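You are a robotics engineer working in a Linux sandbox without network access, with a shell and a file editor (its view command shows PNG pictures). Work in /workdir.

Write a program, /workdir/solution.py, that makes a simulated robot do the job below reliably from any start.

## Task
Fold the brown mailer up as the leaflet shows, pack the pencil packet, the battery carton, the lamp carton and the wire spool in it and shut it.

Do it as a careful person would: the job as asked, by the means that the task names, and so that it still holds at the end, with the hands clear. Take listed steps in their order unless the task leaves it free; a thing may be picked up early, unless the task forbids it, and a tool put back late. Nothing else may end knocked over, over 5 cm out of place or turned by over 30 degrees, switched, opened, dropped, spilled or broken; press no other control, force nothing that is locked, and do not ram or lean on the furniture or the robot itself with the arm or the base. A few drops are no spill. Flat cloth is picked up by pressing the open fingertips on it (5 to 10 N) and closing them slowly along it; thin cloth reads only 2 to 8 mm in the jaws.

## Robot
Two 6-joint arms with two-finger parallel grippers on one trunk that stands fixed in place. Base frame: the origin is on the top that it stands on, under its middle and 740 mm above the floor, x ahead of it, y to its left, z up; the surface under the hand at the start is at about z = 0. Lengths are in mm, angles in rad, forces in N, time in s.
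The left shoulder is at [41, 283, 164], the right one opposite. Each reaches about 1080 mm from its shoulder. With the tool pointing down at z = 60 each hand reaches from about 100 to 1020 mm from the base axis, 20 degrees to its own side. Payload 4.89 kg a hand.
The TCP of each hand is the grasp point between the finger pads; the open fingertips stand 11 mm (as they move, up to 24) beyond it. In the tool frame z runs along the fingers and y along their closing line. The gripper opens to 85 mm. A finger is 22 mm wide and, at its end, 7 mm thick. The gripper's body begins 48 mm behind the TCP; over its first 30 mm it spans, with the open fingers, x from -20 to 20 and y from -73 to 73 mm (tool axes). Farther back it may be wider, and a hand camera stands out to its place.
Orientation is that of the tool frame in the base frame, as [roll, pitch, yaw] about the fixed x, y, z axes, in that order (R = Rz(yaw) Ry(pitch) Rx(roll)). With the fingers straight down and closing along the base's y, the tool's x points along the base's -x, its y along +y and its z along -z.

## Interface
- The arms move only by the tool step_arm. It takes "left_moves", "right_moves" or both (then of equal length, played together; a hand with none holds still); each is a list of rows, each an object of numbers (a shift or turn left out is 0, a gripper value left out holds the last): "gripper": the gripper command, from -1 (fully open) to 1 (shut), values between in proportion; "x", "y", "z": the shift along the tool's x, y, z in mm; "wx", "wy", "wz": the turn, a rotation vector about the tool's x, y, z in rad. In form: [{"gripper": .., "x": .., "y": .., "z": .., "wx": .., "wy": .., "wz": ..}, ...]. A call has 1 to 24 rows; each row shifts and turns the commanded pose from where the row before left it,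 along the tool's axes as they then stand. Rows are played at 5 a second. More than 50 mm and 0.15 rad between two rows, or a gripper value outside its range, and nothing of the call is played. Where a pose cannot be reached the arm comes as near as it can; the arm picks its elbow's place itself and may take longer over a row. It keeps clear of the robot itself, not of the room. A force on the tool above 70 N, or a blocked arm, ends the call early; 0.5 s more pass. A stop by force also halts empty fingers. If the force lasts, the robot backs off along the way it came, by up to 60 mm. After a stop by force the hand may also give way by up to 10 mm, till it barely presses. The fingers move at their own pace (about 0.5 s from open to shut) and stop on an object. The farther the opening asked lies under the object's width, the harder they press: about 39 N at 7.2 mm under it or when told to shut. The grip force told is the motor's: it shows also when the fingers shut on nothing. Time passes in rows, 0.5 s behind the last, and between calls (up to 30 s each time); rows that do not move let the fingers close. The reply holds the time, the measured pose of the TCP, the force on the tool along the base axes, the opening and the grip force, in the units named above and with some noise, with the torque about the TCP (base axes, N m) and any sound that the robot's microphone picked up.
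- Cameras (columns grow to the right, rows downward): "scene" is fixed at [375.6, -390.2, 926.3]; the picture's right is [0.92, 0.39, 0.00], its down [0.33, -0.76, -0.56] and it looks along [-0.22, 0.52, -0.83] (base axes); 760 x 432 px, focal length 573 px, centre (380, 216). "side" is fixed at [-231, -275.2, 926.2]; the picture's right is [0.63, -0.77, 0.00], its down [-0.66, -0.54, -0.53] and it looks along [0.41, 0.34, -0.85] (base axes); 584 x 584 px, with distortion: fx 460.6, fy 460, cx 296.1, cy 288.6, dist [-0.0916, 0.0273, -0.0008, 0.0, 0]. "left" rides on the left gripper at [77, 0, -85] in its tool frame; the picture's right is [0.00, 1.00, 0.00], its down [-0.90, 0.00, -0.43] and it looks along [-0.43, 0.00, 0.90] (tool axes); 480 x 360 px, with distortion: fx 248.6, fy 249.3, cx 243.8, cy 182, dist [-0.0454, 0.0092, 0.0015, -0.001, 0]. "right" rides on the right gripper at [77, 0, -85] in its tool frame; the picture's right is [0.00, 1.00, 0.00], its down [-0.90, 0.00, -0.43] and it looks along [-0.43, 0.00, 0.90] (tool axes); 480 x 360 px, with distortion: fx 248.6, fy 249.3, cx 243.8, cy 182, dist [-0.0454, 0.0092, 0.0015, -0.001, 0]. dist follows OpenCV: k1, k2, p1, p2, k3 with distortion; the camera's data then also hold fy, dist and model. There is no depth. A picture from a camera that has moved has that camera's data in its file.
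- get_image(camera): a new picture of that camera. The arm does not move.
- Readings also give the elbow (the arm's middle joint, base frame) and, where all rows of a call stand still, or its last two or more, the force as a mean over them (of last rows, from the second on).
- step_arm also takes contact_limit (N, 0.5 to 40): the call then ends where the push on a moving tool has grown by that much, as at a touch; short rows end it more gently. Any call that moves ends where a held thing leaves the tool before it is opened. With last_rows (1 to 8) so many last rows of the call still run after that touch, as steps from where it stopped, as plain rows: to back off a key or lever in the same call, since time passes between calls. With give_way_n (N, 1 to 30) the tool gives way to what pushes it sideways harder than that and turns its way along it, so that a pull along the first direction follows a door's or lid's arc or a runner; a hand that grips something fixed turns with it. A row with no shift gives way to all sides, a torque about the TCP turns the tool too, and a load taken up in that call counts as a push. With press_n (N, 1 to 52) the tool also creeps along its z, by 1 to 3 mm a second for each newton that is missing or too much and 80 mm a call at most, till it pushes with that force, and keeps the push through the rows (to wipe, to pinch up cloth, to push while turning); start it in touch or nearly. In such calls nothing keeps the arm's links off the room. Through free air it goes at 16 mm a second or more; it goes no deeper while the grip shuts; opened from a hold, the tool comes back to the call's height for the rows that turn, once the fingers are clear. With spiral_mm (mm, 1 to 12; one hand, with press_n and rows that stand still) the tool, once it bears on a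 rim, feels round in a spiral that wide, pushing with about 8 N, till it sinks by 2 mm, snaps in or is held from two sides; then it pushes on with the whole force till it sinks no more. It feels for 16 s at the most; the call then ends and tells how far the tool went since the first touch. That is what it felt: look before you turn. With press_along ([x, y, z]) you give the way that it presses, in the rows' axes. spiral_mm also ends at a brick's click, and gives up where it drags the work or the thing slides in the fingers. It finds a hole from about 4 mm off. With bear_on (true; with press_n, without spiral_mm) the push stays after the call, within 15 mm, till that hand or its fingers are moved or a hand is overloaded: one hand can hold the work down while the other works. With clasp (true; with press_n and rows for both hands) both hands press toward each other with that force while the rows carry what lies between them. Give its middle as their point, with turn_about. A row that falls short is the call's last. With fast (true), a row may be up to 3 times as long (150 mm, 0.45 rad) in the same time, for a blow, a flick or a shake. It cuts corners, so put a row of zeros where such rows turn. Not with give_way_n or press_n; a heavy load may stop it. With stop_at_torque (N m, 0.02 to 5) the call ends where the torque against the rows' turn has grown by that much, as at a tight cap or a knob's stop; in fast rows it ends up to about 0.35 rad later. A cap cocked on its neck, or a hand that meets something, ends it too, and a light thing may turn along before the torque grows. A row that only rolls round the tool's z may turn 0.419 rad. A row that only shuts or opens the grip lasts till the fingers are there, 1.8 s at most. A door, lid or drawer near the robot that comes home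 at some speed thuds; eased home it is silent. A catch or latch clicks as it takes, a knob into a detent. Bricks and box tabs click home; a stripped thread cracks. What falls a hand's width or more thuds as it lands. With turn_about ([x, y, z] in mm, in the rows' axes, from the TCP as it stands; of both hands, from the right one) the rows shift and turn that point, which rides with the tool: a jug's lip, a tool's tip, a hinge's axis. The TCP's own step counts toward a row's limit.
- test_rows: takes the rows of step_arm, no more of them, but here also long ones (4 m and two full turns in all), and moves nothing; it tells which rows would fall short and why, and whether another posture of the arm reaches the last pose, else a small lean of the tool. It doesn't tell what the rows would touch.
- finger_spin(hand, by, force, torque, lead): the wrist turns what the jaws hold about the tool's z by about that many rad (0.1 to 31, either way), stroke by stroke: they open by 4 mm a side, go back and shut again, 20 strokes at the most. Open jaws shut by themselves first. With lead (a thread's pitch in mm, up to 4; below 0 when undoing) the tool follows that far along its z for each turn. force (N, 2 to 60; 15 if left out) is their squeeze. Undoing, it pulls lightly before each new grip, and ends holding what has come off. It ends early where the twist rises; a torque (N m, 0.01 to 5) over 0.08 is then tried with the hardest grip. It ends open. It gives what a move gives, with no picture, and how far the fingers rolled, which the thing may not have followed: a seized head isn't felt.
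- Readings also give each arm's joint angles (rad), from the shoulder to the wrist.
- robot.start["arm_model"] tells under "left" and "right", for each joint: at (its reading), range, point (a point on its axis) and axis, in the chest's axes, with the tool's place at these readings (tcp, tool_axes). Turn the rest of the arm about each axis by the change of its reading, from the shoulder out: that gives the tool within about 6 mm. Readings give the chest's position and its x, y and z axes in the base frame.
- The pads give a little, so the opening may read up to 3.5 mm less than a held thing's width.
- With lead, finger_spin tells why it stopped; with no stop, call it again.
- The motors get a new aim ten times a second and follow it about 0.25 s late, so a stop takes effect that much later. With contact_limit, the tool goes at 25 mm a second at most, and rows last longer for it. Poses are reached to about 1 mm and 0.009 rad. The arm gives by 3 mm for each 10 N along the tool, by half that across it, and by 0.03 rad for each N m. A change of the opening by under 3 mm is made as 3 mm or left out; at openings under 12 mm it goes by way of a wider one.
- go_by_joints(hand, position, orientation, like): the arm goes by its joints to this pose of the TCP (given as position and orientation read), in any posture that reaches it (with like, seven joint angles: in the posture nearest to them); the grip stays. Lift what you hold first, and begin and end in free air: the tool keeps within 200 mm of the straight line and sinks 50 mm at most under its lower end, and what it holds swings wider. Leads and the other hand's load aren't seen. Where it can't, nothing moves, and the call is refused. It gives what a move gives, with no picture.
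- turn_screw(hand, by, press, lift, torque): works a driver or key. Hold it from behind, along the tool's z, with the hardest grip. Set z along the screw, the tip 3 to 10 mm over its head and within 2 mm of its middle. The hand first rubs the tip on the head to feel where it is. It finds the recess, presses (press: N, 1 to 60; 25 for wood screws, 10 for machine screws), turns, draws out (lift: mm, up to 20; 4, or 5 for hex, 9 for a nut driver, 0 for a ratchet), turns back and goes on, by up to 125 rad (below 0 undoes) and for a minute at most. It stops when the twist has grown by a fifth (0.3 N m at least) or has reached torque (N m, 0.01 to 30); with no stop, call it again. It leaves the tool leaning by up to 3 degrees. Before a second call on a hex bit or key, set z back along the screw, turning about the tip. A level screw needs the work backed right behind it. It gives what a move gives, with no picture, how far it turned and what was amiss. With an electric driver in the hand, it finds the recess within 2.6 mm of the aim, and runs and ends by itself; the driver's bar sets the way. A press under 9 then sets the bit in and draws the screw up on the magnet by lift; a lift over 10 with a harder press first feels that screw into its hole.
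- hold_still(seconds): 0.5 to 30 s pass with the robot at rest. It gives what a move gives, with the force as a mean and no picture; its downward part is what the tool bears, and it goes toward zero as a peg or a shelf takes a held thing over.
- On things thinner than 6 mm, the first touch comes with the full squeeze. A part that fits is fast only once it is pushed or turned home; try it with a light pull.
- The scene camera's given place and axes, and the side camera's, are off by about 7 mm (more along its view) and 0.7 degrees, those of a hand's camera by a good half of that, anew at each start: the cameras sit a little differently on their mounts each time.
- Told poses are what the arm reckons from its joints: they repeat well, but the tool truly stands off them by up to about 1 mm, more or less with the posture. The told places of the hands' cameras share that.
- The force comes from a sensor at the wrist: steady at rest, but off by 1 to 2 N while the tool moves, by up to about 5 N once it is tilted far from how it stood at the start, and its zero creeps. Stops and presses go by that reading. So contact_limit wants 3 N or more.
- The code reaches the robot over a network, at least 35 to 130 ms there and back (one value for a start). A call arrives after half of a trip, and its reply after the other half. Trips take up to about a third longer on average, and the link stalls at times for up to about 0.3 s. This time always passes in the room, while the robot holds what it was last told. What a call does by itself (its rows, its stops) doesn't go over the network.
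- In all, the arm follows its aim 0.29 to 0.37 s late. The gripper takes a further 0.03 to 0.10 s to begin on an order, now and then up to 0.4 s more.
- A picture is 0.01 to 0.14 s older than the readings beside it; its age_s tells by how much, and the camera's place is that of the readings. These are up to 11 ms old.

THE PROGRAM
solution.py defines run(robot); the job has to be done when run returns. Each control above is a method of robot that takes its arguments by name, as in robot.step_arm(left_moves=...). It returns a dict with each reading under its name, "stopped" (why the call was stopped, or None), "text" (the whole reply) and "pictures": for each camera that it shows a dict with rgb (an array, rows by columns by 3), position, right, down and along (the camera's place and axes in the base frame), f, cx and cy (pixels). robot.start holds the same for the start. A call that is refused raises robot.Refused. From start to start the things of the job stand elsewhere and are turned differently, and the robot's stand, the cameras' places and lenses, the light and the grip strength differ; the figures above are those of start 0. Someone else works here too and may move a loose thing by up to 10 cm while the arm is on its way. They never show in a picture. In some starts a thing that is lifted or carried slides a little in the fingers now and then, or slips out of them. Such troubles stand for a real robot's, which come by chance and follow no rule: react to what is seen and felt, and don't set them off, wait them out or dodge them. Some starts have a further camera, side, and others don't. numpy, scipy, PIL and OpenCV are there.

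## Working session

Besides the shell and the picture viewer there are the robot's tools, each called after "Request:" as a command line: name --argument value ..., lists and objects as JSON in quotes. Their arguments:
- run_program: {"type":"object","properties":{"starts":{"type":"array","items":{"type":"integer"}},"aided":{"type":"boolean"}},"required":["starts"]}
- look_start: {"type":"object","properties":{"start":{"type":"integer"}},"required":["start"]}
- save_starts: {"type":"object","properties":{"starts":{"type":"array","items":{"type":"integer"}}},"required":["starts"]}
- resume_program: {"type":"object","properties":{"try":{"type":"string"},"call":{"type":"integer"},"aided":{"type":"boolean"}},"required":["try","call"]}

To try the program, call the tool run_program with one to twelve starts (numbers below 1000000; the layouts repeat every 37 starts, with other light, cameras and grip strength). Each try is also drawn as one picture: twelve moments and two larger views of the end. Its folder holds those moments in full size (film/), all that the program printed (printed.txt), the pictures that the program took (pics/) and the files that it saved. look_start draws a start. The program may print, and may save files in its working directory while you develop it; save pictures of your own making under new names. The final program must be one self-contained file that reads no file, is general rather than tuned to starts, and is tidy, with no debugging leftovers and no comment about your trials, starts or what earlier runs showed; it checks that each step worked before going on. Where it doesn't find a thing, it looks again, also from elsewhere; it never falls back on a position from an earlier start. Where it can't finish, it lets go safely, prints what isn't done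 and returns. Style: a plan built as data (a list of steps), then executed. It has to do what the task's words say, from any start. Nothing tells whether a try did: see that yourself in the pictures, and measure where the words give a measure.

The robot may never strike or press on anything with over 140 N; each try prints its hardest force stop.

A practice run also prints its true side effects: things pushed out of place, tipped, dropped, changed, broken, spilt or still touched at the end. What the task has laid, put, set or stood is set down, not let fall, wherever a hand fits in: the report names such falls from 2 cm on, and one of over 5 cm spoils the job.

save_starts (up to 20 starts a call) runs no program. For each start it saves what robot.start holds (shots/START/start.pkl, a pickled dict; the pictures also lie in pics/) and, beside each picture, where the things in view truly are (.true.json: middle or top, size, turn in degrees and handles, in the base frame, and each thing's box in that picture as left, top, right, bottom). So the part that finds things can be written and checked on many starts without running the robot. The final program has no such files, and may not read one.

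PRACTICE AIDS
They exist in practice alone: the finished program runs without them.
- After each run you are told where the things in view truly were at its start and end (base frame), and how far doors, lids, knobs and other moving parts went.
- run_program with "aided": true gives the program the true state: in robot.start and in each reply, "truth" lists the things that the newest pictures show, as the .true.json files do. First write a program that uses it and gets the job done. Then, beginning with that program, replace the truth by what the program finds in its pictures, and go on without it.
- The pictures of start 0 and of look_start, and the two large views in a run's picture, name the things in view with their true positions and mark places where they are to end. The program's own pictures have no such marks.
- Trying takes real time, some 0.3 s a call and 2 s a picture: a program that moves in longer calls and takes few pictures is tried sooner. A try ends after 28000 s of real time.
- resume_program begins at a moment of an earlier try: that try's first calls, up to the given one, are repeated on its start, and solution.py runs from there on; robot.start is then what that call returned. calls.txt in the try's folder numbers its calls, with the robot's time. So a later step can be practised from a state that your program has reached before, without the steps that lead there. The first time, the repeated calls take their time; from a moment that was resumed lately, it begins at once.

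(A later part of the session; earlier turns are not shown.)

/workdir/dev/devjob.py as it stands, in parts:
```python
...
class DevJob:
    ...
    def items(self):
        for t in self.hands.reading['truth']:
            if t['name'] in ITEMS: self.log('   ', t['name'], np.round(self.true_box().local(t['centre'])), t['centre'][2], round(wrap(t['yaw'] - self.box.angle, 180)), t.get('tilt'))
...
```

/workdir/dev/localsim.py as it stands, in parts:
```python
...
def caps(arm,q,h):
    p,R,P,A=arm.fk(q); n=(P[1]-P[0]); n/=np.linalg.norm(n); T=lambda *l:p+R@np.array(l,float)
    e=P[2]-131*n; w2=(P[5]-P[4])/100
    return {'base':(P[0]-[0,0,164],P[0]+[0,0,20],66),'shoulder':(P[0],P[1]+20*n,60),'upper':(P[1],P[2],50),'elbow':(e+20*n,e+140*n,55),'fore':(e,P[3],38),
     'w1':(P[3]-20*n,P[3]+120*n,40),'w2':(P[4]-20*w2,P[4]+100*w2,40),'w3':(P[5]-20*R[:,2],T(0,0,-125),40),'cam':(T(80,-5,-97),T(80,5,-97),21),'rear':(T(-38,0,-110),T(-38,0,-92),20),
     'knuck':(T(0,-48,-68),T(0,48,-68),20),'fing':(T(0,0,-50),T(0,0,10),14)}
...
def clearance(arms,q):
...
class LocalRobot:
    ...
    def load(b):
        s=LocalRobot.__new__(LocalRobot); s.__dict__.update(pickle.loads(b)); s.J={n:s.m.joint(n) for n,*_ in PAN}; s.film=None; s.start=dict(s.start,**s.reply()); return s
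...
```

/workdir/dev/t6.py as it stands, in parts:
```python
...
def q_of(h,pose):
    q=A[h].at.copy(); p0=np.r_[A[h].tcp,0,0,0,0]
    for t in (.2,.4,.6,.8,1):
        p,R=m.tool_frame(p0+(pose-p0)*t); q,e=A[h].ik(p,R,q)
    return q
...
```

```bash
cd /workdir; cat dev/localsim.py; cat dev/kin.py dev/t6.py dev/t8.py dev/t9.py dev/t10.py dev/reach.py dev/cam.py
```

```text
import numpy as np, mujoco, pickle, cv2, json, glob
from scipy.spatial.transform import Rotation as Rot
from scipy.spatial import ConvexHull
from kin import Arm, rv
H=('left','right')
def mir(P): return [(u,-v) for u,v in P]
def rect(u0,u1,v0,v1): return [(u0,v0),(u1,v0),(u1,v1),(u0,v1)]
FE=[(-62,94.5),(-62,146),(-64,148),(-103,148),(-116,124),(-117.5,94.5)]
BE=[(63,95),(63,146),(65,148.5),(105,148.5),(118.5,125),(120,95)]
WG=[(125.5,87),(128,98),(141,115),(158,129),(175,139.5),(211,139.5),(230,87)]
# name,parent,hinge point,axis,polygon,length
PAN=[('front wall','base',(-59,0),(0,1),rect(-119.5,-59,-93,93),186),
     ('back wall','base',(59.3,0),(0,-1),rect(59.3,122.4,-93.5,93.5),187),
     ('lid','back wall',(122.4,0),(0,-1),rect(122.4,237,-87,87),172),
     ('tuck flap','lid',(237,0),(0,-1),[(237,-80),(270,-80),(284,-74),(291,-58),(291,58),(284,74),(270,80),(237,80)],160)]
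for n,s in (('left',1),('right',-1)):
    f=(lambda P:P) if s>0 else mir
    PAN+=[(n+' front ear','front wall',(-90,s*94.5),(s,0),f(FE),56),(n+' back ear','back wall',(91,s*95),(s,0),f(BE),56),
      (n+' lid wing','lid',(178,s*87),(s,0),f(WG),105),(n+' outer wall','base',(0,s*98.2),(s,0),f(rect(-60,60,98.2,161)),118),
      (n+' wall top',n+' outer wall',(0,s*161),(s,0),f(rect(-56,56,161,168.5)),112),
      (n+' inner wall',n+' wall top',(0,s*168.5),(s,0),f([(-56,168.5),(56,168.5),(54,228.5),(-54,228.5)]),112)]
ITEMS={'pencil packet':((94,32,17),(215,-165),-87,.03),'battery carton':((53,30,19),(153,-153),-95,.045),'lamp carton':((60,36,18),(90,-175),-84,.015),'wire spool':((40,40,19),(25,-157),-90,.02)}
def S(a): return ' '.join('%.6g'%x for x in np.ravel(a))
def M(a): return S(np.array(a,float)/1000)
def xml(x,y,psi,kf):
    assets=[]
    def geom(n,poly,o):
        V=[(u-o[0],v-o[1],z) for u,v in poly for z in (-1.5,1.5)]
        area=ConvexHull(np.array(poly)).volume
        P=np.array(poly)
        if len(poly)==4 and abs(np.ptp(P[:,0])*np.ptp(P[:,1])-area)<1:
            c=P.mean(0)-o; g=f'type="box" pos="{M([c[0],c[1],0])}" size="{M([np.ptp(P[:,0])/2,np.ptp(P[:,1])/2,1.5])}"'
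        else:
            assets.append(f'<mesh name="{n}" vertex="{M(V)}"/>'); g=f'type="mesh" mesh="{n}"'
        return f'<geom name="{n}" {g} mass="{area*0.46e-6}" rgba=".75 .58 .36 1" contype="1" conaffinity="7"/>'
    def kids(p,o):
        t=''
        for n,par,h,a,poly,L in PAN:
            if par==p:
                k=0.38*L/1000*kf
                t+=f'<body name="{n}" pos="{M([h[0]-o[0],h[1]-o[1],0])}"><joint name="{n}" axis="{a[0]} {a[1]} 0" stiffness="{k}" damping="{k*0.03}" frictionloss="{k*0.175}" solreffriction="0.004 1" solimpfriction="0.999 0.9999 0.001" armature="2e-5" range="-100 170" solreflimit="0.004 1" solimplimit="0.99 0.999 0.001"/>'+geom(n,poly,np.array(h))+kids(n,h)+'</body>'
        return t
    q=Rot.from_rotvec([0,0,np.radians(psi)]).as_quat()[[3,0,1,2]]
    card=f'<body name="base" pos="{M([x,y,1.5])}" quat="{S(q)}"><freejoint/>'+geom('base',rect(-59,59.3,-98.2,98.2),np.zeros(2))+kids('base',(0,0))+'</body>'
    g='';eq='';act=''
    assets.append('<mesh name="palm" vertex="%s"/>'%M([(sx*15,sy*yy,z) for sx in(1,-1) for sy in(1,-1) for yy,z in((36,-98),(42,-80),(26,-50),(10,-47))]))
    for i,h in enumerate(H):
        c=f'contype="{8<<i}" conaffinity="1" priority="1" friction="0.7" rgba="{.25+.2*i} .25 {.45-.2*i} 1" mass="0.02"'
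        fing=''
        for s,sn in((1,'a'),(-1,'b')):
            fing+=f'<body name="{h}{sn}" gravcomp="1"><joint name="{h}{sn}" type="slide" axis="0 {s} 0" range="0 0.0426" armature="0.3" damping="60"/>'
            for gn,sz in(('pad',(11,3.75,18.75)),('brk',(8,3,17)),('fol',(14,14,6))): fing+=f'<geom name="{h} {gn}{sn}" type="box" size="{M(sz)}" {c}/>'
            fing+='</body>'
            for gn,sz in(('lnk',(19,6,33)),('cpl',(12,6.5,28))): fing+=f'<geom name="{h} {gn}{sn}" type="box" size="{M(sz)}" {c}/>'
        g+=f'''<body name="{h}m" mocap="true" pos="0 0 {1+i}"/><body name="{h}f" pos="0 0 {1+i}" gravcomp="1"><freejoint/><inertial pos="0 0 0" mass="20" diaginertia="1 1 1"/>
<body name="{h}g" gravcomp="1"><joint name="{h}x" type="slide" axis="1 0 0" stiffness="6700" damping="150" armature="0.5"/><joint name="{h}y" type="slide" axis="0 1 0" stiffness="6700" damping="150" armature="0.5"/><joint name="{h}z" type="slide" axis="0 0 1" stiffness="3300" damping="110" armature="0.5"/>
<geom name="{h} body" type="cylinder" size="0.038 0.03" pos="0 0 -0.125" {c}/><geom name="{h} wrist" type="cylinder" size="0.04 0.07" pos="0 0 -0.22" {c}/><geom name="{h} palm" type="mesh" mesh="palm" {c}/>
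<geom name="{h} rear" type="box" size="0.0125 0.018 0.021" pos="-0.0425 0 -0.101" {c}/><geom name="{h} cam" type="box" size="0.014 0.018 0.013" pos="0.081 0 -0.096" euler="0 -25 0" {c}/><geom name="{h} stalk" type="box" size="0.02 0.005 0.005" pos="0.053 0 -0.109" euler="0 -25 0" {c}/>{fing}</body></body>'''
        eq+=f'<weld body1="{h}m" body2="{h}f" solref="0.01 1" solimp="0.99 0.999 0.001"/><joint joint1="{h}a" joint2="{h}b" solref="0.004 1"/>'
        act+=f'<position name="{h}" joint="{h}a" kp="21600" forcerange="-78 78"/>'
    for n,s in(('left',1),('right',-1)):
        eq+=f'<joint name="{n}0" joint1="{n} outer wall" polycoef="1.5708 0 0 0 0" active="false" solref="0.02 1"/><joint name="{n}1" joint1="{n} wall top" polycoef="1.5708 0 0 0 0" active="false" solref="0.02 1"/><joint name="{n}2" joint1="{n} inner wall" polycoef="1.5708 0 0 0 0" active="false" solref="0.02 1"/>'
    it=''
    for n,(sz,p,yaw,m) in ITEMS.items():
        sh=f'type="cylinder" size="0.02 0.0095"' if 'spool' in n else f'type="box" size="{M(np.array(sz)/2)}"'
        it+=f'<body name="{n}" pos="{M([p[0],p[1],sz[2]/2])}" euler="0 0 {yaw}"><freejoint/><geom name="{n}" {sh} mass="{m}" condim="4" contype="1" conaffinity="7" rgba=".2 .6 .3 1"/></body>'
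    return f'''<mujoco><option timestep="0.001" integrator="implicitfast" cone="elliptic" impratio="20" noslip_iterations="0"><flag midphase="disable" multiccd="enable"/></option>
<default><geom friction="0.42" solref="0.004 1" solimp="0.99 0.999 0.0005"/></default><asset>{''.join(assets)}</asset>
<worldbody><geom name="table" type="plane" size="1 1 1" contype="2" conaffinity="24"/>{card}{g}{it}</worldbody><equality>{eq}</equality><actuator>{act}</actuator></mujoco>'''
def segd(a,b,c,d):
    u,v,w=b-a,d-c,a-c; A,B,C,Dd,E=u@u+1e-9,u@v,v@v+1e-9,u@w,v@w; den=A*C-B*B
    s=np.clip((B*E-C*Dd)/den,0,1) if den>1e-6 else 0.
    t=np.clip((B*s+E)/C,0,1); s=np.clip((B*t-Dd)/A,0,1)
    return np.linalg.norm(w+s*u-t*v)
def caps(arm,q,h):
    p,R,P,A=arm.fk(q); n=(P[1]-P[0]); n/=np.linalg.norm(n); T=lambda *l:p+R@np.array(l,float)
    e=P[2]-131*n; w2=(P[5]-P[4])/100
    return {'base':(P[0]-[0,0,164],P[0]+[0,0,20],66),'shoulder':(P[0],P[1]+20*n,60),'upper':(P[1],P[2],50),'elbow':(e+20*n,e+140*n,55),'fore':(e,P[3],38),
     'w1':(P[3]-20*n,P[3]+120*n,40),'w2':(P[4]-20*w2,P[4]+100*w2,40),'w3':(P[5]-20*R[:,2],T(0,0,-125),40),'cam':(T(80,-5,-97),T(80,5,-97),21),'rear':(T(-38,0,-110),T(-38,0,-92),20),
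     'knuck':(T(0,-48,-68),T(0,48,-68),20),'fing':(T(0,0,-50),T(0,0,10),14)}
POLE={'pole':(np.array([0,0,80.]),np.array([-110,0,800.]),24),'polebase':(np.array([0,0,0.]),np.array([0,0,60.]),50),'bracket':(np.array([-70,0,90.]),np.array([30,0,90.]),28)}
def leaflets():
    L=[]
    for f in sorted(glob.glob('/workdir/shots/*/pics/000_side.true.json')):
        for t in json.load(open(f))['things']:
            if t['name']=='mailer leaflet': L.append((*t['centre'][:2],np.radians(t['yaw']+90)))
    return np.array(L)
LEAF=leaflets()
def leafd(P):
    d=P[:,None,:2]-LEAF[None,:,:2]; c,s=np.cos(LEAF[:,2]),np.sin(LEAF[:,2]); u=d[...,0]*c+d[...,1]*s; v=-d[...,0]*s+d[...,1]*c; z=P[:,2:3]
    t=np.clip(((u+96)*96+z*265)/(96**2+265**2),0,1); du=u+96-96*t; dz=z-265*t
    inside=(du>0)&(z<265)
    return np.hypot(np.where(inside,0,np.hypot(du,dz)),np.maximum(abs(v)-210,0)).min(1)
SELF=[(a,b) for a in('w2','w3','cam','rear','knuck','fing') for b in('base','shoulder','upper')]+[('w1','base'),('w1','shoulder'),('cam','fore'),('w3','fore'),('cam','w1')]
def clearance(arms,q):
    C={h:caps(arms[h],q[h],h) for h in H}; out={}
    def put(k,v,n):
        if v<out.get(k,(1e9,))[0]: out[k]=(v,n)
    for a,(p,r,ra) in C['left'].items():
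        for b,(s,t,rb) in C['right'].items():
            if np.abs(p+r-s-t).max()<900: put('arms',segd(p,r,s,t)-ra-rb,a+'-'+b)
    for h in H:
        c=C[h]
        for a,b in SELF: put('self',segd(*c[a][:2],*c[b][:2])-c[a][2]-c[b][2],h[0]+':'+a+'-'+b)
        for a,(p,r,ra) in c.items():
            if a in('base','shoulder'): continue
            for b,(s,t,rb) in POLE.items(): put('pole',segd(p,r,s,t)-ra-rb,h[0]+':'+a)
            put('leaf',leafd(np.linspace(p,r,5)).min()-ra,h[0]+':'+a)
            if a not in('fing','knuck'): put('table',min(p[2],r[2])-ra,h[0]+':'+a)
            for pt in(p,r): put('shelf',np.hypot(max(405-pt[0],0),max(630-pt[2],0))-ra,h[0]+':'+a)
        mg=np.degrees(arms[h].margin(q[h])); put('joint',mg.min(),h[0]+':'+str(mg.argmin()))
        put('elbow',np.degrees(2.76-abs(q[h][2])),h[0])
        put('wrist',np.degrees(min(abs(q[h][4]),np.pi-abs(q[h][4]))),h[0])
    return out
LIM=dict(elbow=1.5,arms=25,self=20,pole=20,leaf=15,table=15,shelf=20,joint=4,wrist=15)
class Refused(Exception): pass
class LocalRobot:
    Refused=Refused
    def __init__(s,x,y,psi,start=0,kf=1,seed=None,err=0,check=True):
        s.m=m=mujoco.MjModel.from_xml_string(xml(x,y,psi,kf)); s.d=d=mujoco.MjData(m); s.check=check
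        st=pickle.load(open(f'/workdir/shots/{start}/start.pkl','rb')); s.rng=np.random.default_rng(seed)
        s.arms={h:Arm(st['arm_model'][h]) for h in H}; s.q={h:s.arms[h].at.copy() for h in H}
        s.cmd={h:(np.array(st[h+'_position']),Rot.from_euler('xyz',st[h+'_orientation']).as_matrix()) for h in H}
        s.act={h:s.cmd[h] for h in H}; s.gap={h:85.2 for h in H}; s.gapa=dict(s.gap); s.err=err; s.off={h:s.rng.uniform(-1,1,3)*err for h in H}
        s.J={n:m.joint(n) for n,*_ in PAN}; s.adr=np.array([j.qposadr[0] for j in s.J.values()]); s.smax=np.zeros(len(PAN)); s.k=np.array([j.stiffness[0] for j in s.J.values()]); s.broken=np.zeros(len(PAN),bool); s.frames=[]; s.touch={}; s.worst={}; s.sound=[]; s.film=None; s.peak={h:0 for h in H}
        for h in H:
            a=m.body(h+'f').jntadr[0]; a=m.jnt_qposadr[a]; d.qpos[a:a+3]=(s.cmd[h][0]+s.off[h])/1000; d.qpos[a+3:a+7]=Rot.from_matrix(s.cmd[h][1]).as_quat()[[3,0,1,2]]
            d.joint(h+'a').qpos=d.joint(h+'b').qpos=0.0426
        s.w0={h:-1 for h in H}; s.tick(s.cmd); s.start=s.reply(); s.start['arm_model']=st['arm_model']; s.start['pictures']={}
    def shape(s,h):
        w=s.d.joint(h+'a').qpos[0]*2000
        if abs(w-s.w0[h])<0.05: return
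        s.w0[h]=w; m=s.m; dy=37-(85.4-w)/2; jz=-77.8+np.sqrt(57.5**2-dy*dy); tip=jz+44.5; jy=13.2+dy
        an=np.radians(-7+46*(85.4-w)/85.4); top=np.array([30.6+31.8*np.cos(an),-83.8+31.8*np.sin(an)])
        for sg,n in((1,'a'),(-1,'b')):
            for g,p in(('pad',(3.75,tip-18.75)),('brk',(10.3,tip-21)),('fol',(16,jz-2))): m.geom(f'{h} {g}{n}').pos=np.array([0,sg*p[0],p[1]])/1000
            for g,a,b in(('lnk',np.array([13.2,-77.8]),np.array([jy,jz])),('cpl',top,np.array([jy+18,jz-6.5]))):
                c=(a+b)/2; t=-sg*np.arctan2(*(b-a)); G=m.geom(f'{h} {g}{n}'); G.pos=np.array([0,sg*c[0],c[1]])/1000; G.quat=[np.cos(t/2),np.sin(t/2),0,0]
        m.geom_sameframe[:]=0
    def force(s,h):
        d=s.d; return s.act[h][1]@np.array([d.joint(h+'x').qpos[0]*6700,d.joint(h+'y').qpos[0]*6700,d.joint(h+'z').qpos[0]*3300])
    def tick(s,aim):
        m,d=s.m,s.d
        for i,h in enumerate(H):
            p,R=s.act[h]; e=R.T@aim[h][1]; w=np.array([e[2,1]-e[1,2],e[0,2]-e[2,0],e[1,0]-e[0,1]])/2
            s.act[h]=(p+(aim[h][0]-p)*0.09,R@rv(w*0.09)); d.mocap_pos[i]=(s.act[h][0]+s.off[h])/1000; mujoco.mju_mat2Quat(d.mocap_quat[i],s.act[h][1].ravel())
            s.gapa[h]+=np.clip(s.gap[h]-s.gapa[h],-1.7,1.7); d.ctrl[i]=(s.gapa[h] if s.gapa[h]>0.1 else -7)/2000; s.shape(h)
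        mujoco.mj_step(m,d,10)
        th=np.degrees(d.qpos[s.adr]); sp=np.degrees(m.qpos_spring[s.adr]); Y=30.7+0.613*s.smax
        s.broken|=abs(th)>14.5; m.jnt_stiffness[[j.id for j in s.J.values()]]=s.k*np.where(s.broken,1,5.8)
        f=th-sp>Y; new=np.where(f,th-Y,sp); over=new>s.smax; new=np.where(over,(th-30.7)/1.613,new); new=np.where(f,np.maximum(new,sp),sp)
        new=np.minimum(new,th+np.maximum(Y/2,30)); s.smax=np.maximum(s.smax,new); m.qpos_spring[s.adr]=np.radians(new)
        for n,sg in(('left',1),('right',-1)):
            if not d.eq_active[m.equality(n+'0').id] and d.joint(n+' inner wall').qpos[0]+d.joint(n+' wall top').qpos[0]>2.9:
                b=d.body(n+' inner wall'); B=d.body('base'); t=B.xmat.reshape(3,3).T@(b.xpos+b.xmat.reshape(3,3)@[0,sg*.06,0]-B.xpos)*1000
                if abs(sg*t[1]-90.7)<1.5 and abs(d.joint(n+' outer wall').qpos[0]-1.57)<0.1:
                    for k in '012': d.eq_active[m.equality(n+k).id]=1
                    s.sound.append('a click')
        if round(d.time*100)%5==0:
            for h in H: s.peak[h]=max(s.peak[h],np.linalg.norm(s.force(h)))
            for g1,g2 in d.contact.geom:
                a,b=m.geom(g1).name,m.geom(g2).name
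                if (m.geom_contype[g1]>=8)!=(m.geom_contype[g2]>=8):
                    if m.geom_contype[g2]>=8: a,b=b,a
                    s.touch.setdefault(b,set()).add(a[0]+a.split()[1][:3])
        if s.film is not None and round(d.time*100)%20==0: s.film.append(s.snap())
    def snap(s): return (s.d.time,s.d.geom_xpos.copy(),s.d.geom_xmat.copy(),dict(s.q))
    def angles(s): return {n:np.degrees(s.d.qpos[j.qposadr[0]]) for n,j in s.J.items()}
    def truth(s):
        T=[]
        for n,b in [('brown mailer','base')]+[(n,n) for n in ITEMS]:
            B=s.d.body(b); R=B.xmat.reshape(3,3)
            T.append(dict(name=n,centre=list(B.xpos*1000),yaw=np.degrees(np.arctan2(R[1,0],R[0,0]))-(90 if b=='base' else 0),tilt=np.degrees(np.arccos(min(1,R[2,2])))))
        return T+[dict(name='brown mailer '+n,now=a) for n,a in s.angles().items()]
    def reply(s,stopped=None):
        r=dict(stopped=stopped,clock=s.d.time,truth=s.truth(),text='\n'.join('sound: '+x for x in s.sound),pictures={}); s.sound=[]
        for h in H:
            B=s.d.body(h+'g'); r[h+'_position']=list(B.xpos*1000-s.off[h]); r[h+'_orientation']=list(Rot.from_matrix(B.xmat.reshape(3,3)).as_euler('xyz'))
            r[h+'_force']=list(s.force(h)); r[h+'_gripper_width']=s.d.joint(h+'a').qpos[0]*2000; r[h+'_finger_force']=abs(s.d.actuator_force[H.index(h)])/2
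        return r
    def kin(s):
        for h in H:
            s.q[h],e=s.arms[h].ik(*s.cmd[h],s.q[h])
            if e>0.003: s.worst['IK']=(-1,h)
        for k,v in clearance(s.arms,s.q).items():
            if v[0]<s.worst.get(k,(LIM[k],))[0]: s.worst[k]=v
    def step_arm(s,left_moves=None,right_moves=None,contact_limit=None):
        rows=dict(left=left_moves,right=right_moves); n=max(len(r or []) for r in rows.values()); assert 1<=n<=24 and all(r is None or len(r)==n for r in rows.values())
        f0={h:s.force(h) for h in H}; stopped=None
        for i in range(n):
            a=dict(s.cmd); dl={}
            for h in H:
                r=rows[h][i] if rows[h] else {}
                t=np.array([r.get(k,0) for k in 'xyz']); w=np.array([r.get(k,0) for k in('wx','wy','wz')]); assert t@t<=2500.1 and w@w<=0.02251,(t,w)
                dl[h]=(a[h][1]@t,w)
                if 'gripper' in r: assert -1<=r['gripper']<=1; s.gap[h]=(1-r['gripper'])*42.6
            N=20 if not contact_limit else max(20,int(max(np.linalg.norm(dl[h][0]) for h in H)*4))
            for k in range(1,N+1):
                s.cmd={h:(a[h][0]+dl[h][0]*k/N,a[h][1]@rv(dl[h][1]*k/N)) for h in H}; s.tick(s.cmd)
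                for h in H:
                    if contact_limit and rows[h] and np.linalg.norm(s.force(h)-f0[h])>contact_limit:
                        stopped=f'stopped in row {i+1}: the force on the tool changed by as much as was asked'; f=s.force(h)-f0[h]
                        s.cmd[h]=(s.d.body(h+'g').xpos*1000-s.off[h]-f/np.linalg.norm(f)*0.3,s.cmd[h][1])
                    if np.linalg.norm(s.force(h))>70: stopped='stopped: force above 70 N'
                if stopped: break
            if s.check and any(np.abs(dl[h][0]).max()+np.abs(dl[h][1]).max()>0 for h in H): s.kin()
            if stopped: break
        if stopped:
            for h in H:
                if not(contact_limit and rows[h]): s.cmd[h]=(s.d.body(h+'g').xpos*1000-s.off[h],s.cmd[h][1])
        for k in range(70): s.tick(s.cmd)
        return s.reply(stopped)
    def hold_still(s,seconds):
        for k in range(int(seconds*100)): s.tick(s.cmd)
        return s.reply()
    def get_image(s,camera): return dict(truth=s.truth(),pictures={},stopped=None,text='')
    def report(s):
        t=' '.join(f"{k}<{','.join(sorted(v))}>" for k,v in s.touch.items()); w=' '.join(f'{k}={v[0]:.0f}({v[1]})' for k,v in s.worst.items()); pk='F%.0f/%.0f'%tuple(s.peak.values())
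        s.touch={}; s.worst={}; s.peak={h:0 for h in H}; return pk+' '+t+('  !! '+w if w else '')
    def save(s): return pickle.dumps(({k:v for k,v in s.__dict__.items() if k not in('J','film')}))
    @staticmethod
    def load(b):
        s=LocalRobot.__new__(LocalRobot); s.__dict__.update(pickle.loads(b)); s.J={n:s.m.joint(n) for n,*_ in PAN}; s.film=None; s.start=dict(s.start,**s.reply()); return s
    def draw(s,snap,at,az,el,scale=1.1,W=400,Hh=330,arms=False):
        t,X,R,q=snap; m=s.m; az,el=np.radians(az),np.radians(el)
        f=-np.array([np.cos(az)*np.cos(el),np.sin(az)*np.cos(el),np.sin(el)]); r=np.cross(f,[0,0,1]); r/=np.linalg.norm(r); C=np.array([r,np.cross(f,r),f])
        im=np.full((Hh,W,3),235,np.uint8); zb=np.full((Hh,W),1e9); ids=np.zeros((Hh,W),int); objs=[]
        ring=np.array([(np.cos(a),np.sin(a)) for a in np.arange(12)*np.pi/6])
        for g in range(1,m.ngeom):
            sz=m.geom_size[g]
            if m.geom_type[g]==6: V=np.array([(a,b,c) for a in(1,-1) for b in(1,-1) for c in(1,-1)])*sz
            elif m.geom_type[g]==5: V=np.array([(*(p*sz[0]),c*sz[1]) for p in ring for c in(1,-1)])
            else: k=m.geom_dataid[g]; V=m.mesh_vert[m.mesh_vertadr[k]:m.mesh_vertadr[k]+m.mesh_vertnum[k]]
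            objs.append(((V@R[g].reshape(3,3).T+X[g])*1000,m.geom_rgba[g][:3]*255))
        if arms:
            ico=np.array([(a,b,c) for a in(1,0,-1) for b in(1,0,-1) for c in(1,0,-1) if a or b or c],float); ico/=np.linalg.norm(ico,axis=1)[:,None]
            for h in H:
                for n,(a,b,rr) in list(caps(s.arms[h],q[h],h).items())[:7]+list(POLE.items()): objs.append((np.vstack([a+ico*rr,b+ico*rr]),np.array([170,190,210])))
        for k,(V,col) in enumerate(objs):
            P=(V-at)@C.T*scale+[W/2,Hh/2,0]; E=ConvexHull(P).equations
            x0,y0=np.maximum(np.floor(P.min(0)[:2]).astype(int),0); x1,y1=np.minimum(np.ceil(P.max(0)[:2]).astype(int),[W,Hh])
            if x1<=x0 or y1<=y0: continue
            mask=np.zeros((Hh,W),np.uint8); cv2.fillConvexPoly(mask,cv2.convexHull((P[:,:2]*16).astype(np.int32)),1,shift=4)
            E=np.unique(E[E[:,2]<-0.02].round(5),axis=0); xx,yy=np.meshgrid(np.arange(x0,x1),np.arange(y0,y1))
            Z=-(xx[...,None]*E[:,0]+yy[...,None]*E[:,1]+E[:,3])/E[:,2]; i=Z.argmax(-1); z=Z.max(-1); sl=np.s_[y0:y1,x0:x1]
            ok=(mask[sl]>0)&(z<zb[sl]); zb[sl][ok]=z[ok]; ids[sl][ok]=k+1; im[sl][ok]=np.clip((0.75+0.45*(E[:,:3]@[-.4,-.6,-.7]))[i][ok][:,None]*col,0,255)
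        im[1:][ids[1:]!=ids[:-1]]=40; im[:,1:][ids[:,1:]!=ids[:,:-1]]=40
        cv2.putText(im,'%.1f'%t,(4,14),0,.45,(200,0,0)); return im[:,:,::-1]
import numpy as np, pickle
from scipy.spatial.transform import Rotation as Rot
def rv(w):
    t=np.sqrt(w@w)
    if t<1e-12: return np.eye(3)
    k=w/t; K=np.array([[0,-k[2],k[1]],[k[2],0,-k[0]],[-k[1],k[0],0]])
    return np.eye(3)+np.sin(t)*K+(1-np.cos(t))*K@K
IDX=[0,1,3,4,5,6]
class Arm:
    def __init__(s,m,chest=(0,0,164)):
        s.at=np.array(m['at'])[IDX]; s.rng=np.array(m['range'])[IDX]
        s.pt=np.array(m['point'])[IDX]+chest; s.ax=np.array(m['axis'])[IDX]; s.ax/=np.linalg.norm(s.ax,axis=1)[:,None]
        s.tcp=np.array(m['tcp'])+chest; s.R=Rot.from_matrix(np.array(m['tool_axes']).T).as_matrix()
    def fk(s,q):
        R=np.eye(3);t=np.zeros(3);P=[];A=[]
        for i in range(6):
            P.append(R@s.pt[i]+t);A.append(R@s.ax[i])
            Q=rv(s.ax[i]*(q[i]-s.at[i])); t=R@(s.pt[i]-Q@s.pt[i])+t; R=R@Q
        return R@s.tcp+t,R@s.R,np.array(P),np.array(A)
    def ik(s,p,R,q,it=60):
        q=np.array(q,float)
        for k in range(it):
            p1,R1,P,A=s.fk(q); e=np.r_[(p-p1)/300,Rot.from_matrix(R@R1.T).as_rotvec()]
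            if e@e<1e-9: break
            J=np.vstack([np.cross(A,p1-P).T/300,A.T])
            d=np.linalg.solve(J.T@J+1e-4*np.eye(6),J.T@e); m=abs(d).max()
            q+=d*min(1,0.3/m)
        return q,np.sqrt(e@e)
    def margin(s,q): return np.minimum(q-s.rng[:,0],s.rng[:,1]-q)
if __name__=='__main__':
    d=pickle.load(open('/workdir/shots/0/start.pkl','rb'))
    np.set_printoptions(precision=2,suppress=True)
    D=np.diag([-1.,1,-1])
    for h in ('left','right'):
        a=Arm(d['arm_model'][h])
        for p in [(100,200,10),(50,200,10),(0,200,10),(100,280,10),(200,200,10),(200,100,10),(300,100,10),(30,-150,10)]:
            q,e=a.ik(np.array(p,float),D,a.at)
            print(h,p,q,round(e,4),a.margin(q).min().round(2),a.fk(q)[2][2:].round(0).tolist())
from harness import *
from reach import A, far
m=load()
def q_of(h,pose):
    q=A[h].at.copy(); p0=np.r_[A[h].tcp,0,0,0,0]
    for t in (.2,.4,.6,.8,1):
        p,R=m.tool_frame(p0+(pose-p0)*t); q,e=A[h].ik(p,R,q)
    return q
def pairs(pl,pr,n=4):
    C={h:caps(A[h],q_of(h,p),h) for h,p in(('left',pl),('right',pr))}
    out=sorted((round(segd(p,r,s,t)-ra-rb),a+'-'+b) for a,(p,r,ra) in C['left'].items() for b,(s,t,rb) in C['right'].items())
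    return out[:n]
if __name__=='__main__':
  for box,hold in(((262,193,-14),(17,14,0,0)),((262,193,-14),(18,10,0,-22)),((259,194,-12),(17,14,0,0))):
    B=m.Place(*box)
    for a in(0,25,30,35,45,50,55):
        print(box,hold,a,pairs(B.at(*hold),B.at(-59-11-3-56*np.cos(np.radians(a)),-55,56*np.sin(np.radians(a)),180)))
from t4 import *
m=load(); r=LocalRobot(247,63,-18); job=m.DevJob(r); job.box=job.true_box(); r.film=[]
job.hands.travel(340,left=job.box.at(0,130,250,-90),right=job.box.at(0,-130,250,0))
A=[('lid',-12,-3),('tuck flap',14,22),('back wall',88,68),('front wall',88,68)]
for s in('left','right'):
    A+=[(s+' front ear',89.5,80),(s+' back ear',89.5,80),(s+' outer wall',90,50),(s+' wall top',90,50),(s+' inner wall',90,55)]
    for k in '012': r.d.eq_active[r.m.equality(s+k).id]=1
for a in A: setj(r,*a)
for (n,(sz,*_)),(u,v) in zip(ITEMS.items(),((4,60),(22,0),(4,-60),(-30,0))):
    a=r.m.jnt_qposadr[r.m.body(n).jntadr[0]]; r.d.qpos[a:a+3]=job.box.at(u,v,3.1+sz[2]/2)[:3]/1000; r.d.qpos[a+3:a+7]=[np.cos(np.radians(-9)),0,0,np.sin(np.radians(-9))]
r.hold_still(.5); job.hands.reading=r.reply(); job.box=job.true_box(); r.report(); store('packed',r,job)
from t4 import *
m=load(); r,job=restore(m,'packed'); m.DevJob.hide=True
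try:
    m.hold_lid(job,'left'); m.fold_wing(job,'right'); m.leave_lid(job,'left'); job.hands.move(left=[job.box.at(60,170,250,0)]); m.hold_lid(job,'right'); m.fold_wing(job,'left'); store('wings',r,job)
    m.bend_flap(job); store('flap',r,job); m.shut_lid(job)
except m.Trouble as e: print('TROUBLE',e); job.note()
from t4 import *
m=load(); r,job=restore(m,'wings'); m.DevJob.hide=True; job.verbose=int(sys.argv[1])
try:
    m.bend_flap(job); store('flap',r,job); m.shut_lid(job)
except m.Trouble as e: print('TROUBLE',e); job.note()
sheet(r,None,n=12,az=-108,el=5,scale=.9,at=[20,0,130],W=300,Hh=280,cols=4)
import sys; sys.path.insert(0,'/workdir/dev')
from localsim import *
st=pickle.load(open('/workdir/shots/0/start.pkl','rb')); A={h:Arm(st['arm_model'][h]) for h in H}
D=np.diag([-1.,1,-1])
def att(yaw,lx,ly): return rv(np.radians([-ly,lx,0.]))@rv(np.radians([0,0,yaw*1.]))@D
far={'left':A['left'].ik(np.array([300,800,400.]),D,A['left'].at)[0],'right':A['right'].ik(np.array([300,-800,400.]),D,A['right'].at)[0]}
def solve(h,p,yaw,lx,ly):
    q=A[h].at.copy(); p0=A[h].tcp
    for t in (.25,.5,.75,1):
        R=att(yaw*t,lx*t,ly*t); q,e=A[h].ik(p0+(p-24*R[:,2]-p0)*t,R,q)
    return q,e
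def code(h,p,yaw,lx,ly):
    q,e=solve(h,np.array(p,float),yaw,lx,ly)
    if e>.003: return 'X'
    c=clearance(A,{**far,h:q}); bad=[k for k in c if c[k][0]<LIM[k]]
    return {'arms':'a','self':'s','pole':'p','leaf':'l','table':'t','shelf':'h','joint':'j','wrist':'w'}[bad[0]] if bad else '.'
def maps(cases,xs=range(0,401,40),ys=range(400,-81,-40),z=5):
    print('     '+'  '.join(('%s y%d %d,%d'%(c[0][0],*c[1:])).ljust(len(ys)) for c in cases))
    for x in list(xs)[::-1]: print('%4d '%x+'  '.join(''.join(code(c[0],(x,y,z),*c[1:]) for y in ys) for c in cases))
if __name__=='__main__':
    print('cols y=400..-80 step -40')
    maps([('right',0,0,0),('right',90,0,0),('right',-90,0,0),('right',170,0,0),('right',-170,0,0),('right',0,-25,0),('right',0,25,0),('right',0,0,-25),('right',90,0,-35),('right',0,0,25)])
    maps([('left',0,0,0),('left',90,0,0),('left',-90,0,0),('left',170,0,0),('left',-170,0,0),('left',0,-25,0),('left',0,25,0),('left',0,0,25),('left',-90,0,35),('left',0,0,-25)])
    print(np.round(np.c_[LEAF[:,:2],np.degrees(LEAF[:,2])]).tolist())
import numpy as np, cv2, pickle
def project(c,P):
    P=np.asarray(P,float)-c['position']; z=P@c['along']; x=P@c['right']/z; y=P@c['down']/z
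    if 'dist' in c:
        k1,k2,p1,p2,k3=c['dist']; r=x*x+y*y; g=1+r*(k1+r*(k2+r*k3))
        x,y=x*g+2*p1*x*y+p2*(r+2*x*x), y*g+p1*(r+2*y*y)+2*p2*x*y
    return np.stack([c['cx']+c['f']*x,c['cy']+c.get('fy',c['f'])*y],-1),z
def ortho(c,o,psi,u0,u1,v0,v1,s=2,z=3):
    U,V=np.meshgrid(np.arange(u1,u0,-1/s),np.arange(v1,v0,-1/s),indexing='ij')
    P=np.stack([o[0]+U*np.cos(psi)-V*np.sin(psi),o[1]+U*np.sin(psi)+V*np.cos(psi),0*U+z],-1)
    px,d=project(c,P); px=px.astype(np.float32)
    return cv2.remap(c['rgb'],px[...,0],px[...,1],cv2.INTER_CUBIC),px,d
```

```bash
cd /workdir; ls runs | tail -5; cat solution.py | tail -30; ls runs/053_start2 runs/053_start2/film; cat runs/053_start2/tray.state; ls shots/2 shots/2/pics; python3 -c "
import json;print(json.dumps(json.load(open('shots/2/pics/000_side.true.json')))[:3000])" 2>/dev/null || ls shots/2/pics
```

```text
051_start2
052_start2
053_start2
054_start2
055_start2
import cv2
def run(robot):
    f=open('log.txt','w')
    print(robot.start['text'],file=f)
    for c in ('scene','side'):
        r=robot.get_image(camera=c); cv2.imwrite(c+'.png',r['pictures'][c]['rgb'][:,:,::-1])
runs/053_start2:
calls.txt
film
film.png
flat.state
log.txt
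lraised.state
moved.state
pics
printed.txt
solution.py
tray.state

runs/053_start2/film:
00_322s.png
01_340s.png
02_340s.png
03_358s.png
04_358s.png
05_378s.png
06_378s.png
07_398s.png
08_398s.png
09_420s.png
10_420s.png
11_424s.png
{'calls': 200, 'pose': {'left': [274.6962147250442, 152.31786763851443, 80.0, -18.0, 0.0, 0.0, 0.0], 'right': [215.79789403156747, -27.874840789892005, 25.0, -18.0, 0.0, 0.0, 0.0]}, 'box': [246.266651242549, 64.82066813936032, -18.0]}shots/2:
pics
start.pkl

shots/2/pics:
000_left.json
000_left.png
000_left.true.json
000_right.json
000_right.png
000_right.true.json
000_scene.json
000_scene.png
000_scene.true.json
000_side.json
000_side.png
000_side.true.json
{"time_s": 0.0, "things": [{"name": "brown mailer", "centre": [158.0, 210.0, 2.0], "size": [196.0, 118.0, 3.0], "yaw": -99.0, "tilt": 0, "foot_top_z": [0.0, 3.0], "box": [291, 334, 370, 386]}, {"name": "pencil packet", "centre": [211.0, -168.0, 13.0], "size": [94.0, 32.0, 17.0], "yaw": -87.0, "tilt": 0, "foot_top_z": [4.0, 21.0], "box": [268, 272, 288, 293]}, {"name": "brown mailer inside", "top": [162.0, 209.0, 3.0], "size": [152.0, 91.0], "yaw": -99.0}, {"name": "battery carton", "centre": [149.0, -156.0, 14.0], "size": [53.0, 30.0, 19.0], "yaw": -95.0, "tilt": 0, "foot_top_z": [4.0, 23.0], "box": [298, 275, 312, 290]}, {"name": "lamp carton", "centre": [86.0, -178.0, 13.0], "size": [60.0, 36.0, 18.0], "yaw": -84.0, "tilt": 0, "foot_top_z": [4.0, 22.0], "box": [320, 271, 342, 287]}, {"name": "wire spool", "centre": [21.0, -159.0, 14.0], "size": [40.0, 40.0, 19.0], "yaw": -90.0, "tilt": 0, "foot_top_z": [4.0, 23.0], "box": [351, 273, 368, 286]}, {"name": "mailer leaflet", "centre": [551.0, 135.0, 133.0], "size": [420.0, 193.0, 265.0], "yaw": -109.0, "tilt": 0, "foot_top_z": [0.0, 265.0],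 "box": [-6, 179, 195, 423]}, {"name": "brown mailer tuck flap", "centre": [420.0, 169.0, 2.0], "handles": [[439.0, 166.0, 2.0]], "moves": "turns", "axis": [-0.15, -0.99, 0.0], "pivot": [392.0, 173.0, 2.0], "now": -0.0, "shut_open": [90.0, 0.0], "box": [146, 335, 199, 379]}, {"name": "brown mailer lid", "centre": [335.0, 182.0, 2.0], "moves": "turns", "axis": [-0.15, -0.99, 0.0], "pivot": [279.0, 191.0, 2.0], "now": -0.0, "shut_open": [90.0, 0.0], "box": [177, 334, 261, 382]}, {"name": "brown mailer left lid wing", "centre": [353.0, 291.0, 2.0], "handles": [[368.0, 312.0, 2.0]], "moves": "turns", "axis": [0.99, -0.15, 0.0], "pivot": [347.0, 268.0, 2.0], "now": 0.0, "shut_open": [90.0, 0.0], "box": [182, 380, 249, 400]}, {"name": "brown mailer right lid wing", "centre": [319.0, 73.0, 2.0], "handles": [[327.0, 49.0, 2.0]], "moves": "turns", "axis": [-0.99, 0.15, 0.0], "pivot": [320.0, 96.0, 2.0], "now": 0.0, "shut_open": [90.0, 0.0], "box": [203, 323, 259, 335]}, {"name": "calculator", "centre": [620.0, -475.0, 10.0], "size": [100.0, 145.0, 20.0], "yaw": -102.0, "tilt": 0, "foot_top_z": [0.0, 20.0]}, {"name": "brown mailer back wall", "centre": [248.0, 196.0, 2.0], "moves": "turns", "axis": [-0.15, -0.99, 0.0], "pivot": [216.0, 201.0, 2.0], "now": -0.0, "shut_open": [90.0, 0.0], "box": [250, 334, 296, 385]}, {"name": "brown mailer left back ear", "centre": [265.0, 316.0, 2.0], "handles": [[264.0, 337.0, 2.0]], "moves": "turns", "axis": [0.99, -0.15, 0.0], "pivot": [263.0, 290.0, 2.0], "now": 0.0, "shut_open": [90.0, 0.0], "box": [251, 384, 289, 404]}, {"name": "brown mailer right back ear", "centre": [227.0, 76.0, 2.0], "handles": [[220.0, 57.0, 2.0]], "moves": "turns", "axis": [-0.99, 0.15, 0.0], "pivot": [233.0, 102.0, 2.0], "now": 0.0, "shut_open": [90.0, 0.0], "box": [263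, 322, 295, 334]}, {"name": "orange t-shirt", "centre": [359.0, -441.0, 39.0], "corners": [
```

View /workdir/runs/054_start2/film.png

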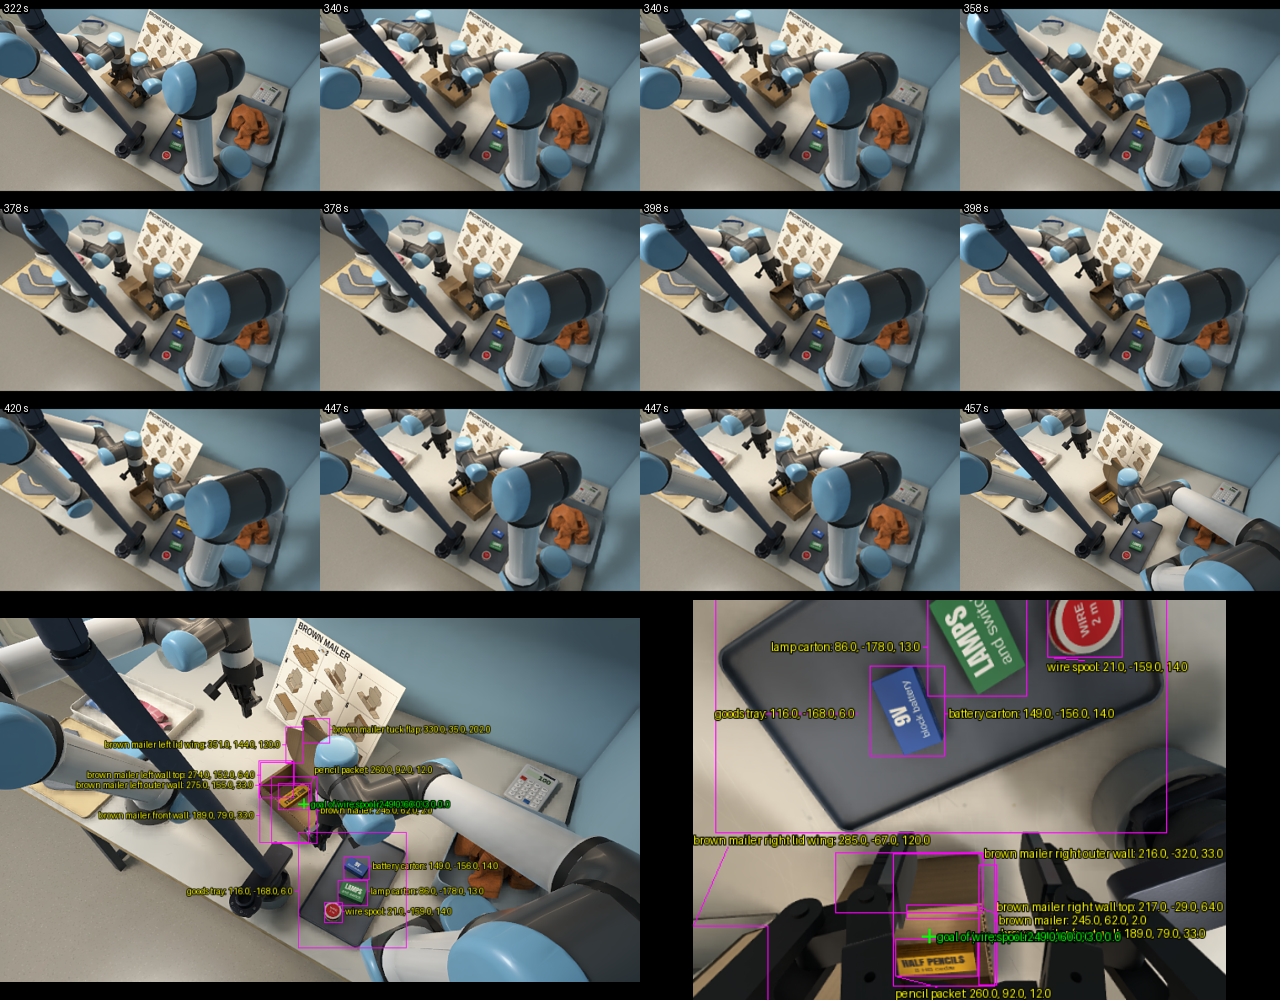

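```bash
cd /workdir; cat runs/054_start2/log.txt; tail -25 runs/054_start2/solution.py; cat dev/t4.py
```

```text
432.9 repressed (245 61 2|-18 t0) l=-12 tf=15 L[0 0 0] R[-1  1 13]  
441.9 gripped pencil packet (245 60 2|-18 t0)  L[1 0 0] R[1 0 0]w31.2/45  
450.0 down 4.6 (245 61 2|-18 t0) l=-26 L[0 0 0] R[1 0 1]w31.2/45  
TROUBLE stopped in row 16 (right hand): the arm was blocked (forearm on something outside); the commanded pose is now the measured one ["right joints allow a turn about the tool's z of: [3.142, -2.793]", 'the right forearm leant on something, up to 58 N', 'hardest press of base, trunk or arm so far: 34 N']
456.7 trouble (245 62 2|-18 t0)  L[0 0 0] R[1 0 0]  
        snd = [l for l in self.hands.heard.split('\n') if any(w in l.lower() for w in ('sound', 'click', 'heard', 'thud'))]; self.hands.heard = ''
        self.log('%.1f' % r['clock'], text, where, ang, f, snd or '', self.robot.report() if self.out is None else '')
    def pic(self, cam, name=None):
        import pickle
        r = self.robot.get_image(camera=cam)
        if name:
            pickle.dump(r, open(name + '.pkl', 'wb')); cv2.imwrite(name + '.png', r['pictures'][cam]['rgb'][:, :, ::-1])
        if 'truth' in r: self.hands.reading['truth'] = r['truth']
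        return r


def run(robot):
    job = DevJob(robot, open('log.txt', 'w')); hands = job.hands
    job.resume({'calls': 200, 'pose': {'left': [274.6962147250442, 152.31786763851443, 80.0, -18.0, 0.0, 0.0, 0.0], 'right': [215.79789403156747, -27.874840789892005, 25.0, -18.0, 0.0, 0.0, 0.0]}, 'box': [246.266651242549, 64.82066813936032, -18.0]})
    try:
        job.hide=True; job.pic('side'); job.box=job.true_box(); box=job.box
        hands.move(left=[box.at(0,200,200,0)])
        hands.move(right=[np.r_[hands.pose['right'][:6],24]]); hands.lift('right',80); hands.move(right=[box.at(0,-87,80)]); hands.move(step=3,right=[box.at(0,-87,55)]); job.note('repressed'); hands.lift('right',90)
        pack(job,'pencil packet',4,31,0); pack(job,'lamp carton',4,-30,0); job.pic('right','r0'); job.items(); spread(job); job.items()
        pack(job,'battery carton',24,1,9); pack(job,'wire spool',-29,1,0); job.pic('right','r1'); job.items(); job.check('packed'); job.pic('side')
        hands.move(right=[box.at(0,-150,200,0)])
        hold_lid(job,'left'); fold_wing(job,'right'); leave_lid(job,'left'); hands.move(left=[job.box.at(60,170,250,0)]); hold_lid(job,'right'); fold_wing(job,'left'); job.check('wings')
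        bend_flap(job); job.check('flap'); shut_lid(job); job.check('tucked')
    except Trouble as e:
        job.log('TROUBLE', e, [l[:260] for l in hands.reading['text'].split('\n') if not l.startswith(('left_','right_','chest','clock'))][:3]); job.note('trouble')
from harness import *
def setj(r,n,th,s,broken=True):
    i=list(r.J).index(n); r.d.qpos[r.adr[i]]=np.radians(th); r.m.qpos_spring[r.adr[i]]=np.radians(s); r.smax[i]=max(s,r.smax[i]); r.broken[i]=broken
if __name__=='__main__':
    m=load(); r=LocalRobot(266,192,-14); job=m.DevJob(r); job.box=job.true_box(); r.film=[]
    job.hands.travel(340,left=job.box.at(12,12,250,0),right=job.box.at(-90,-110,100,180))
    for a in (('lid',-10,-3),('tuck flap',2,10),('back wall',73,70),('front wall',76,69),('left front ear',-16,-8),('right front ear',-16,-8)): setj(r,*a)
    r.hold_still(.5); job.hands.reading=r.reply(); job.box=job.true_box(); r.report()
    try:
        m.hold_floor(job,'left'); m.fold_ear(job,'right',-1); m.fold_ear(job,'right',1)
        job.hands.travel(120,left=job.box.at(0,150,120)); m.hold_floor(job,'right'); m.fold_ear(job,'left',-1); m.fold_ear(job,'left',1)
        job.hands.travel(120,right=job.box.at(0,-200,120)); m.hold_floor(job,'left'); store('ears',r,job)
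    except m.Trouble as e: print('TROUBLE',e); job.note()
```

```bash
cd /workdir/dev; cat > t11.py <<'E'
from t6 import *
q=q_of('right',np.array([134,-93,106,60,0,0,50.])); print(q.round(3))
for k,(a,b,r) in caps(A['right'],q,'right').items(): print(k,a,b,r, min(a[1],b[1])-r)
print('left at items')
for name,(x,y) in dict(spool=(17,-177),spool2=(17,-131),spool3=(41,-131),lamp=(82,-194),bat=(145,-171),pen=(232,-182)).items():
  for yaw in (90,-90,0):
    for z in (8,130):
      q=q_of('left',np.array([x,y,z,yaw,0,0,50.])); c=clearance(A,{**far,'left':q})
      print(name,yaw,z,{k:(round(v[0]),v[1]) for k,v in c.items() if v[0]<LIM[k]+40})
E
python3 t11.py
```

```text
[ 0.9 -0.3  2.4  2.1  1.6 -0.1]
base [  60. -420.    0.] [  60. -420.  184.] 66 -486.0
shoulder [  60. -420.  164.] [ -67.4 -326.4  164. ] 60 -480.0
upper [ -51.3 -338.3  164. ] [ -22.6 -520.6  568.7] 50 -570.6005441494065
elbow [  66.9 -586.3  568.7] [ -29.8 -515.3  568.7] 55 -641.2998777932283
fore [  83.  -598.1  568.7] [ 177.1 -248.8  368.9] 38 -636.1375955668899
w1 [ 193.2 -260.6  368.9] [  80.4 -177.8  368.9] 40 -300.62566942839385
w2 [  62.9 -189.7  388.9] [134.  -93.  268.9] 40 -229.69937886630072
w3 [134.  -93.  288.9] [134.  -93.  251.9] 40 -133.00014165863206
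cam [  98.3 -164.8  223.9] [  89.7 -159.8  223.9] 21 -185.782171505601
rear [153.  -60.1 236.9] [153.  -60.1 218.9] 20 -80.09117797689677
knuck [ 175.6 -117.   194.9] [ 92.4 -69.  194.9] 20 -137.00014518272133
fing [134.  -93.  176.9] [134.  -93.  116.9] 14 -107.00014265594386
left at items
spool 90 8 {'pole': (2, 'l:w2'), 'joint': (4, 'l:5')}
spool 90 130 {'pole': (12, 'l:w2'), 'joint': (4, 'l:5')}
spool -90 8 {'pole': (2, 'l:w2')}
spool -90 130 {'pole': (12, 'l:w2')}
spool 0 8 {'pole': (2, 'l:w2')}
spool 0 130 {'pole': (12, 'l:w2')}
spool2 90 8 {'pole': (-32, 'l:w2'), 'joint': (5, 'l:5')}
spool2 90 130 {'pole': (-15, 'l:w2'), 'joint': (5, 'l:5')}
spool2 -90 8 {'pole': (-32, 'l:w2')}
spool2 -90 130 {'pole': (-15, 'l:w2')}
spool2 0 8 {'pole': (-32, 'l:w2')}
spool2 0 130 {'pole': (-15, 'l:w2')}
spool3 90 8 {'pole': (-15, 'l:w2'), 'joint': (7, 'l:5')}
spool3 90 130 {'pole': (3, 'l:w2'), 'joint': (7, 'l:5')}
spool3 -90 8 {'pole': (-15, 'l:w2')}
spool3 -90 130 {'pole': (3, 'l:w2')}
spool3 0 8 {'pole': (-15, 'l:w2')}
spool3 0 130 {'pole': (3, 'l:w2')}
lamp 90 8 {'arms': (58, 'cam-shoulder'), 'pole': (50, 'l:w2'), 'joint': (10, 'l:5')}
lamp 90 130 {'arms': (57, 'cam-upper'), 'joint': (10, 'l:5')}
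lamp -90 8 {'pole': (50, 'l:w2')}
lamp -90 130 {}
lamp 0 8 {'pole': (50, 'l:w2')}
lamp 0 130 {}
bat 90 8 {'arms': (64, 'cam-shoulder'), 'joint': (16, 'l:5')}
bat 90 130 {'arms': (58, 'cam-upper'), 'joint': (16, 'l:5')}
bat -90 8 {}
bat -90 130 {}
bat 0 8 {}
bat 0 130 {}
pen 90 8 {'arms': (43, 'cam-shoulder'), 'joint': (23, 'l:5')}
pen 90 130 {'arms': (61, 'cam-upper'), 'joint': (23, 'l:5')}
pen -90 8 {}
pen -90 130 {}
pen 0 8 {}
pen 0 130 {}
```

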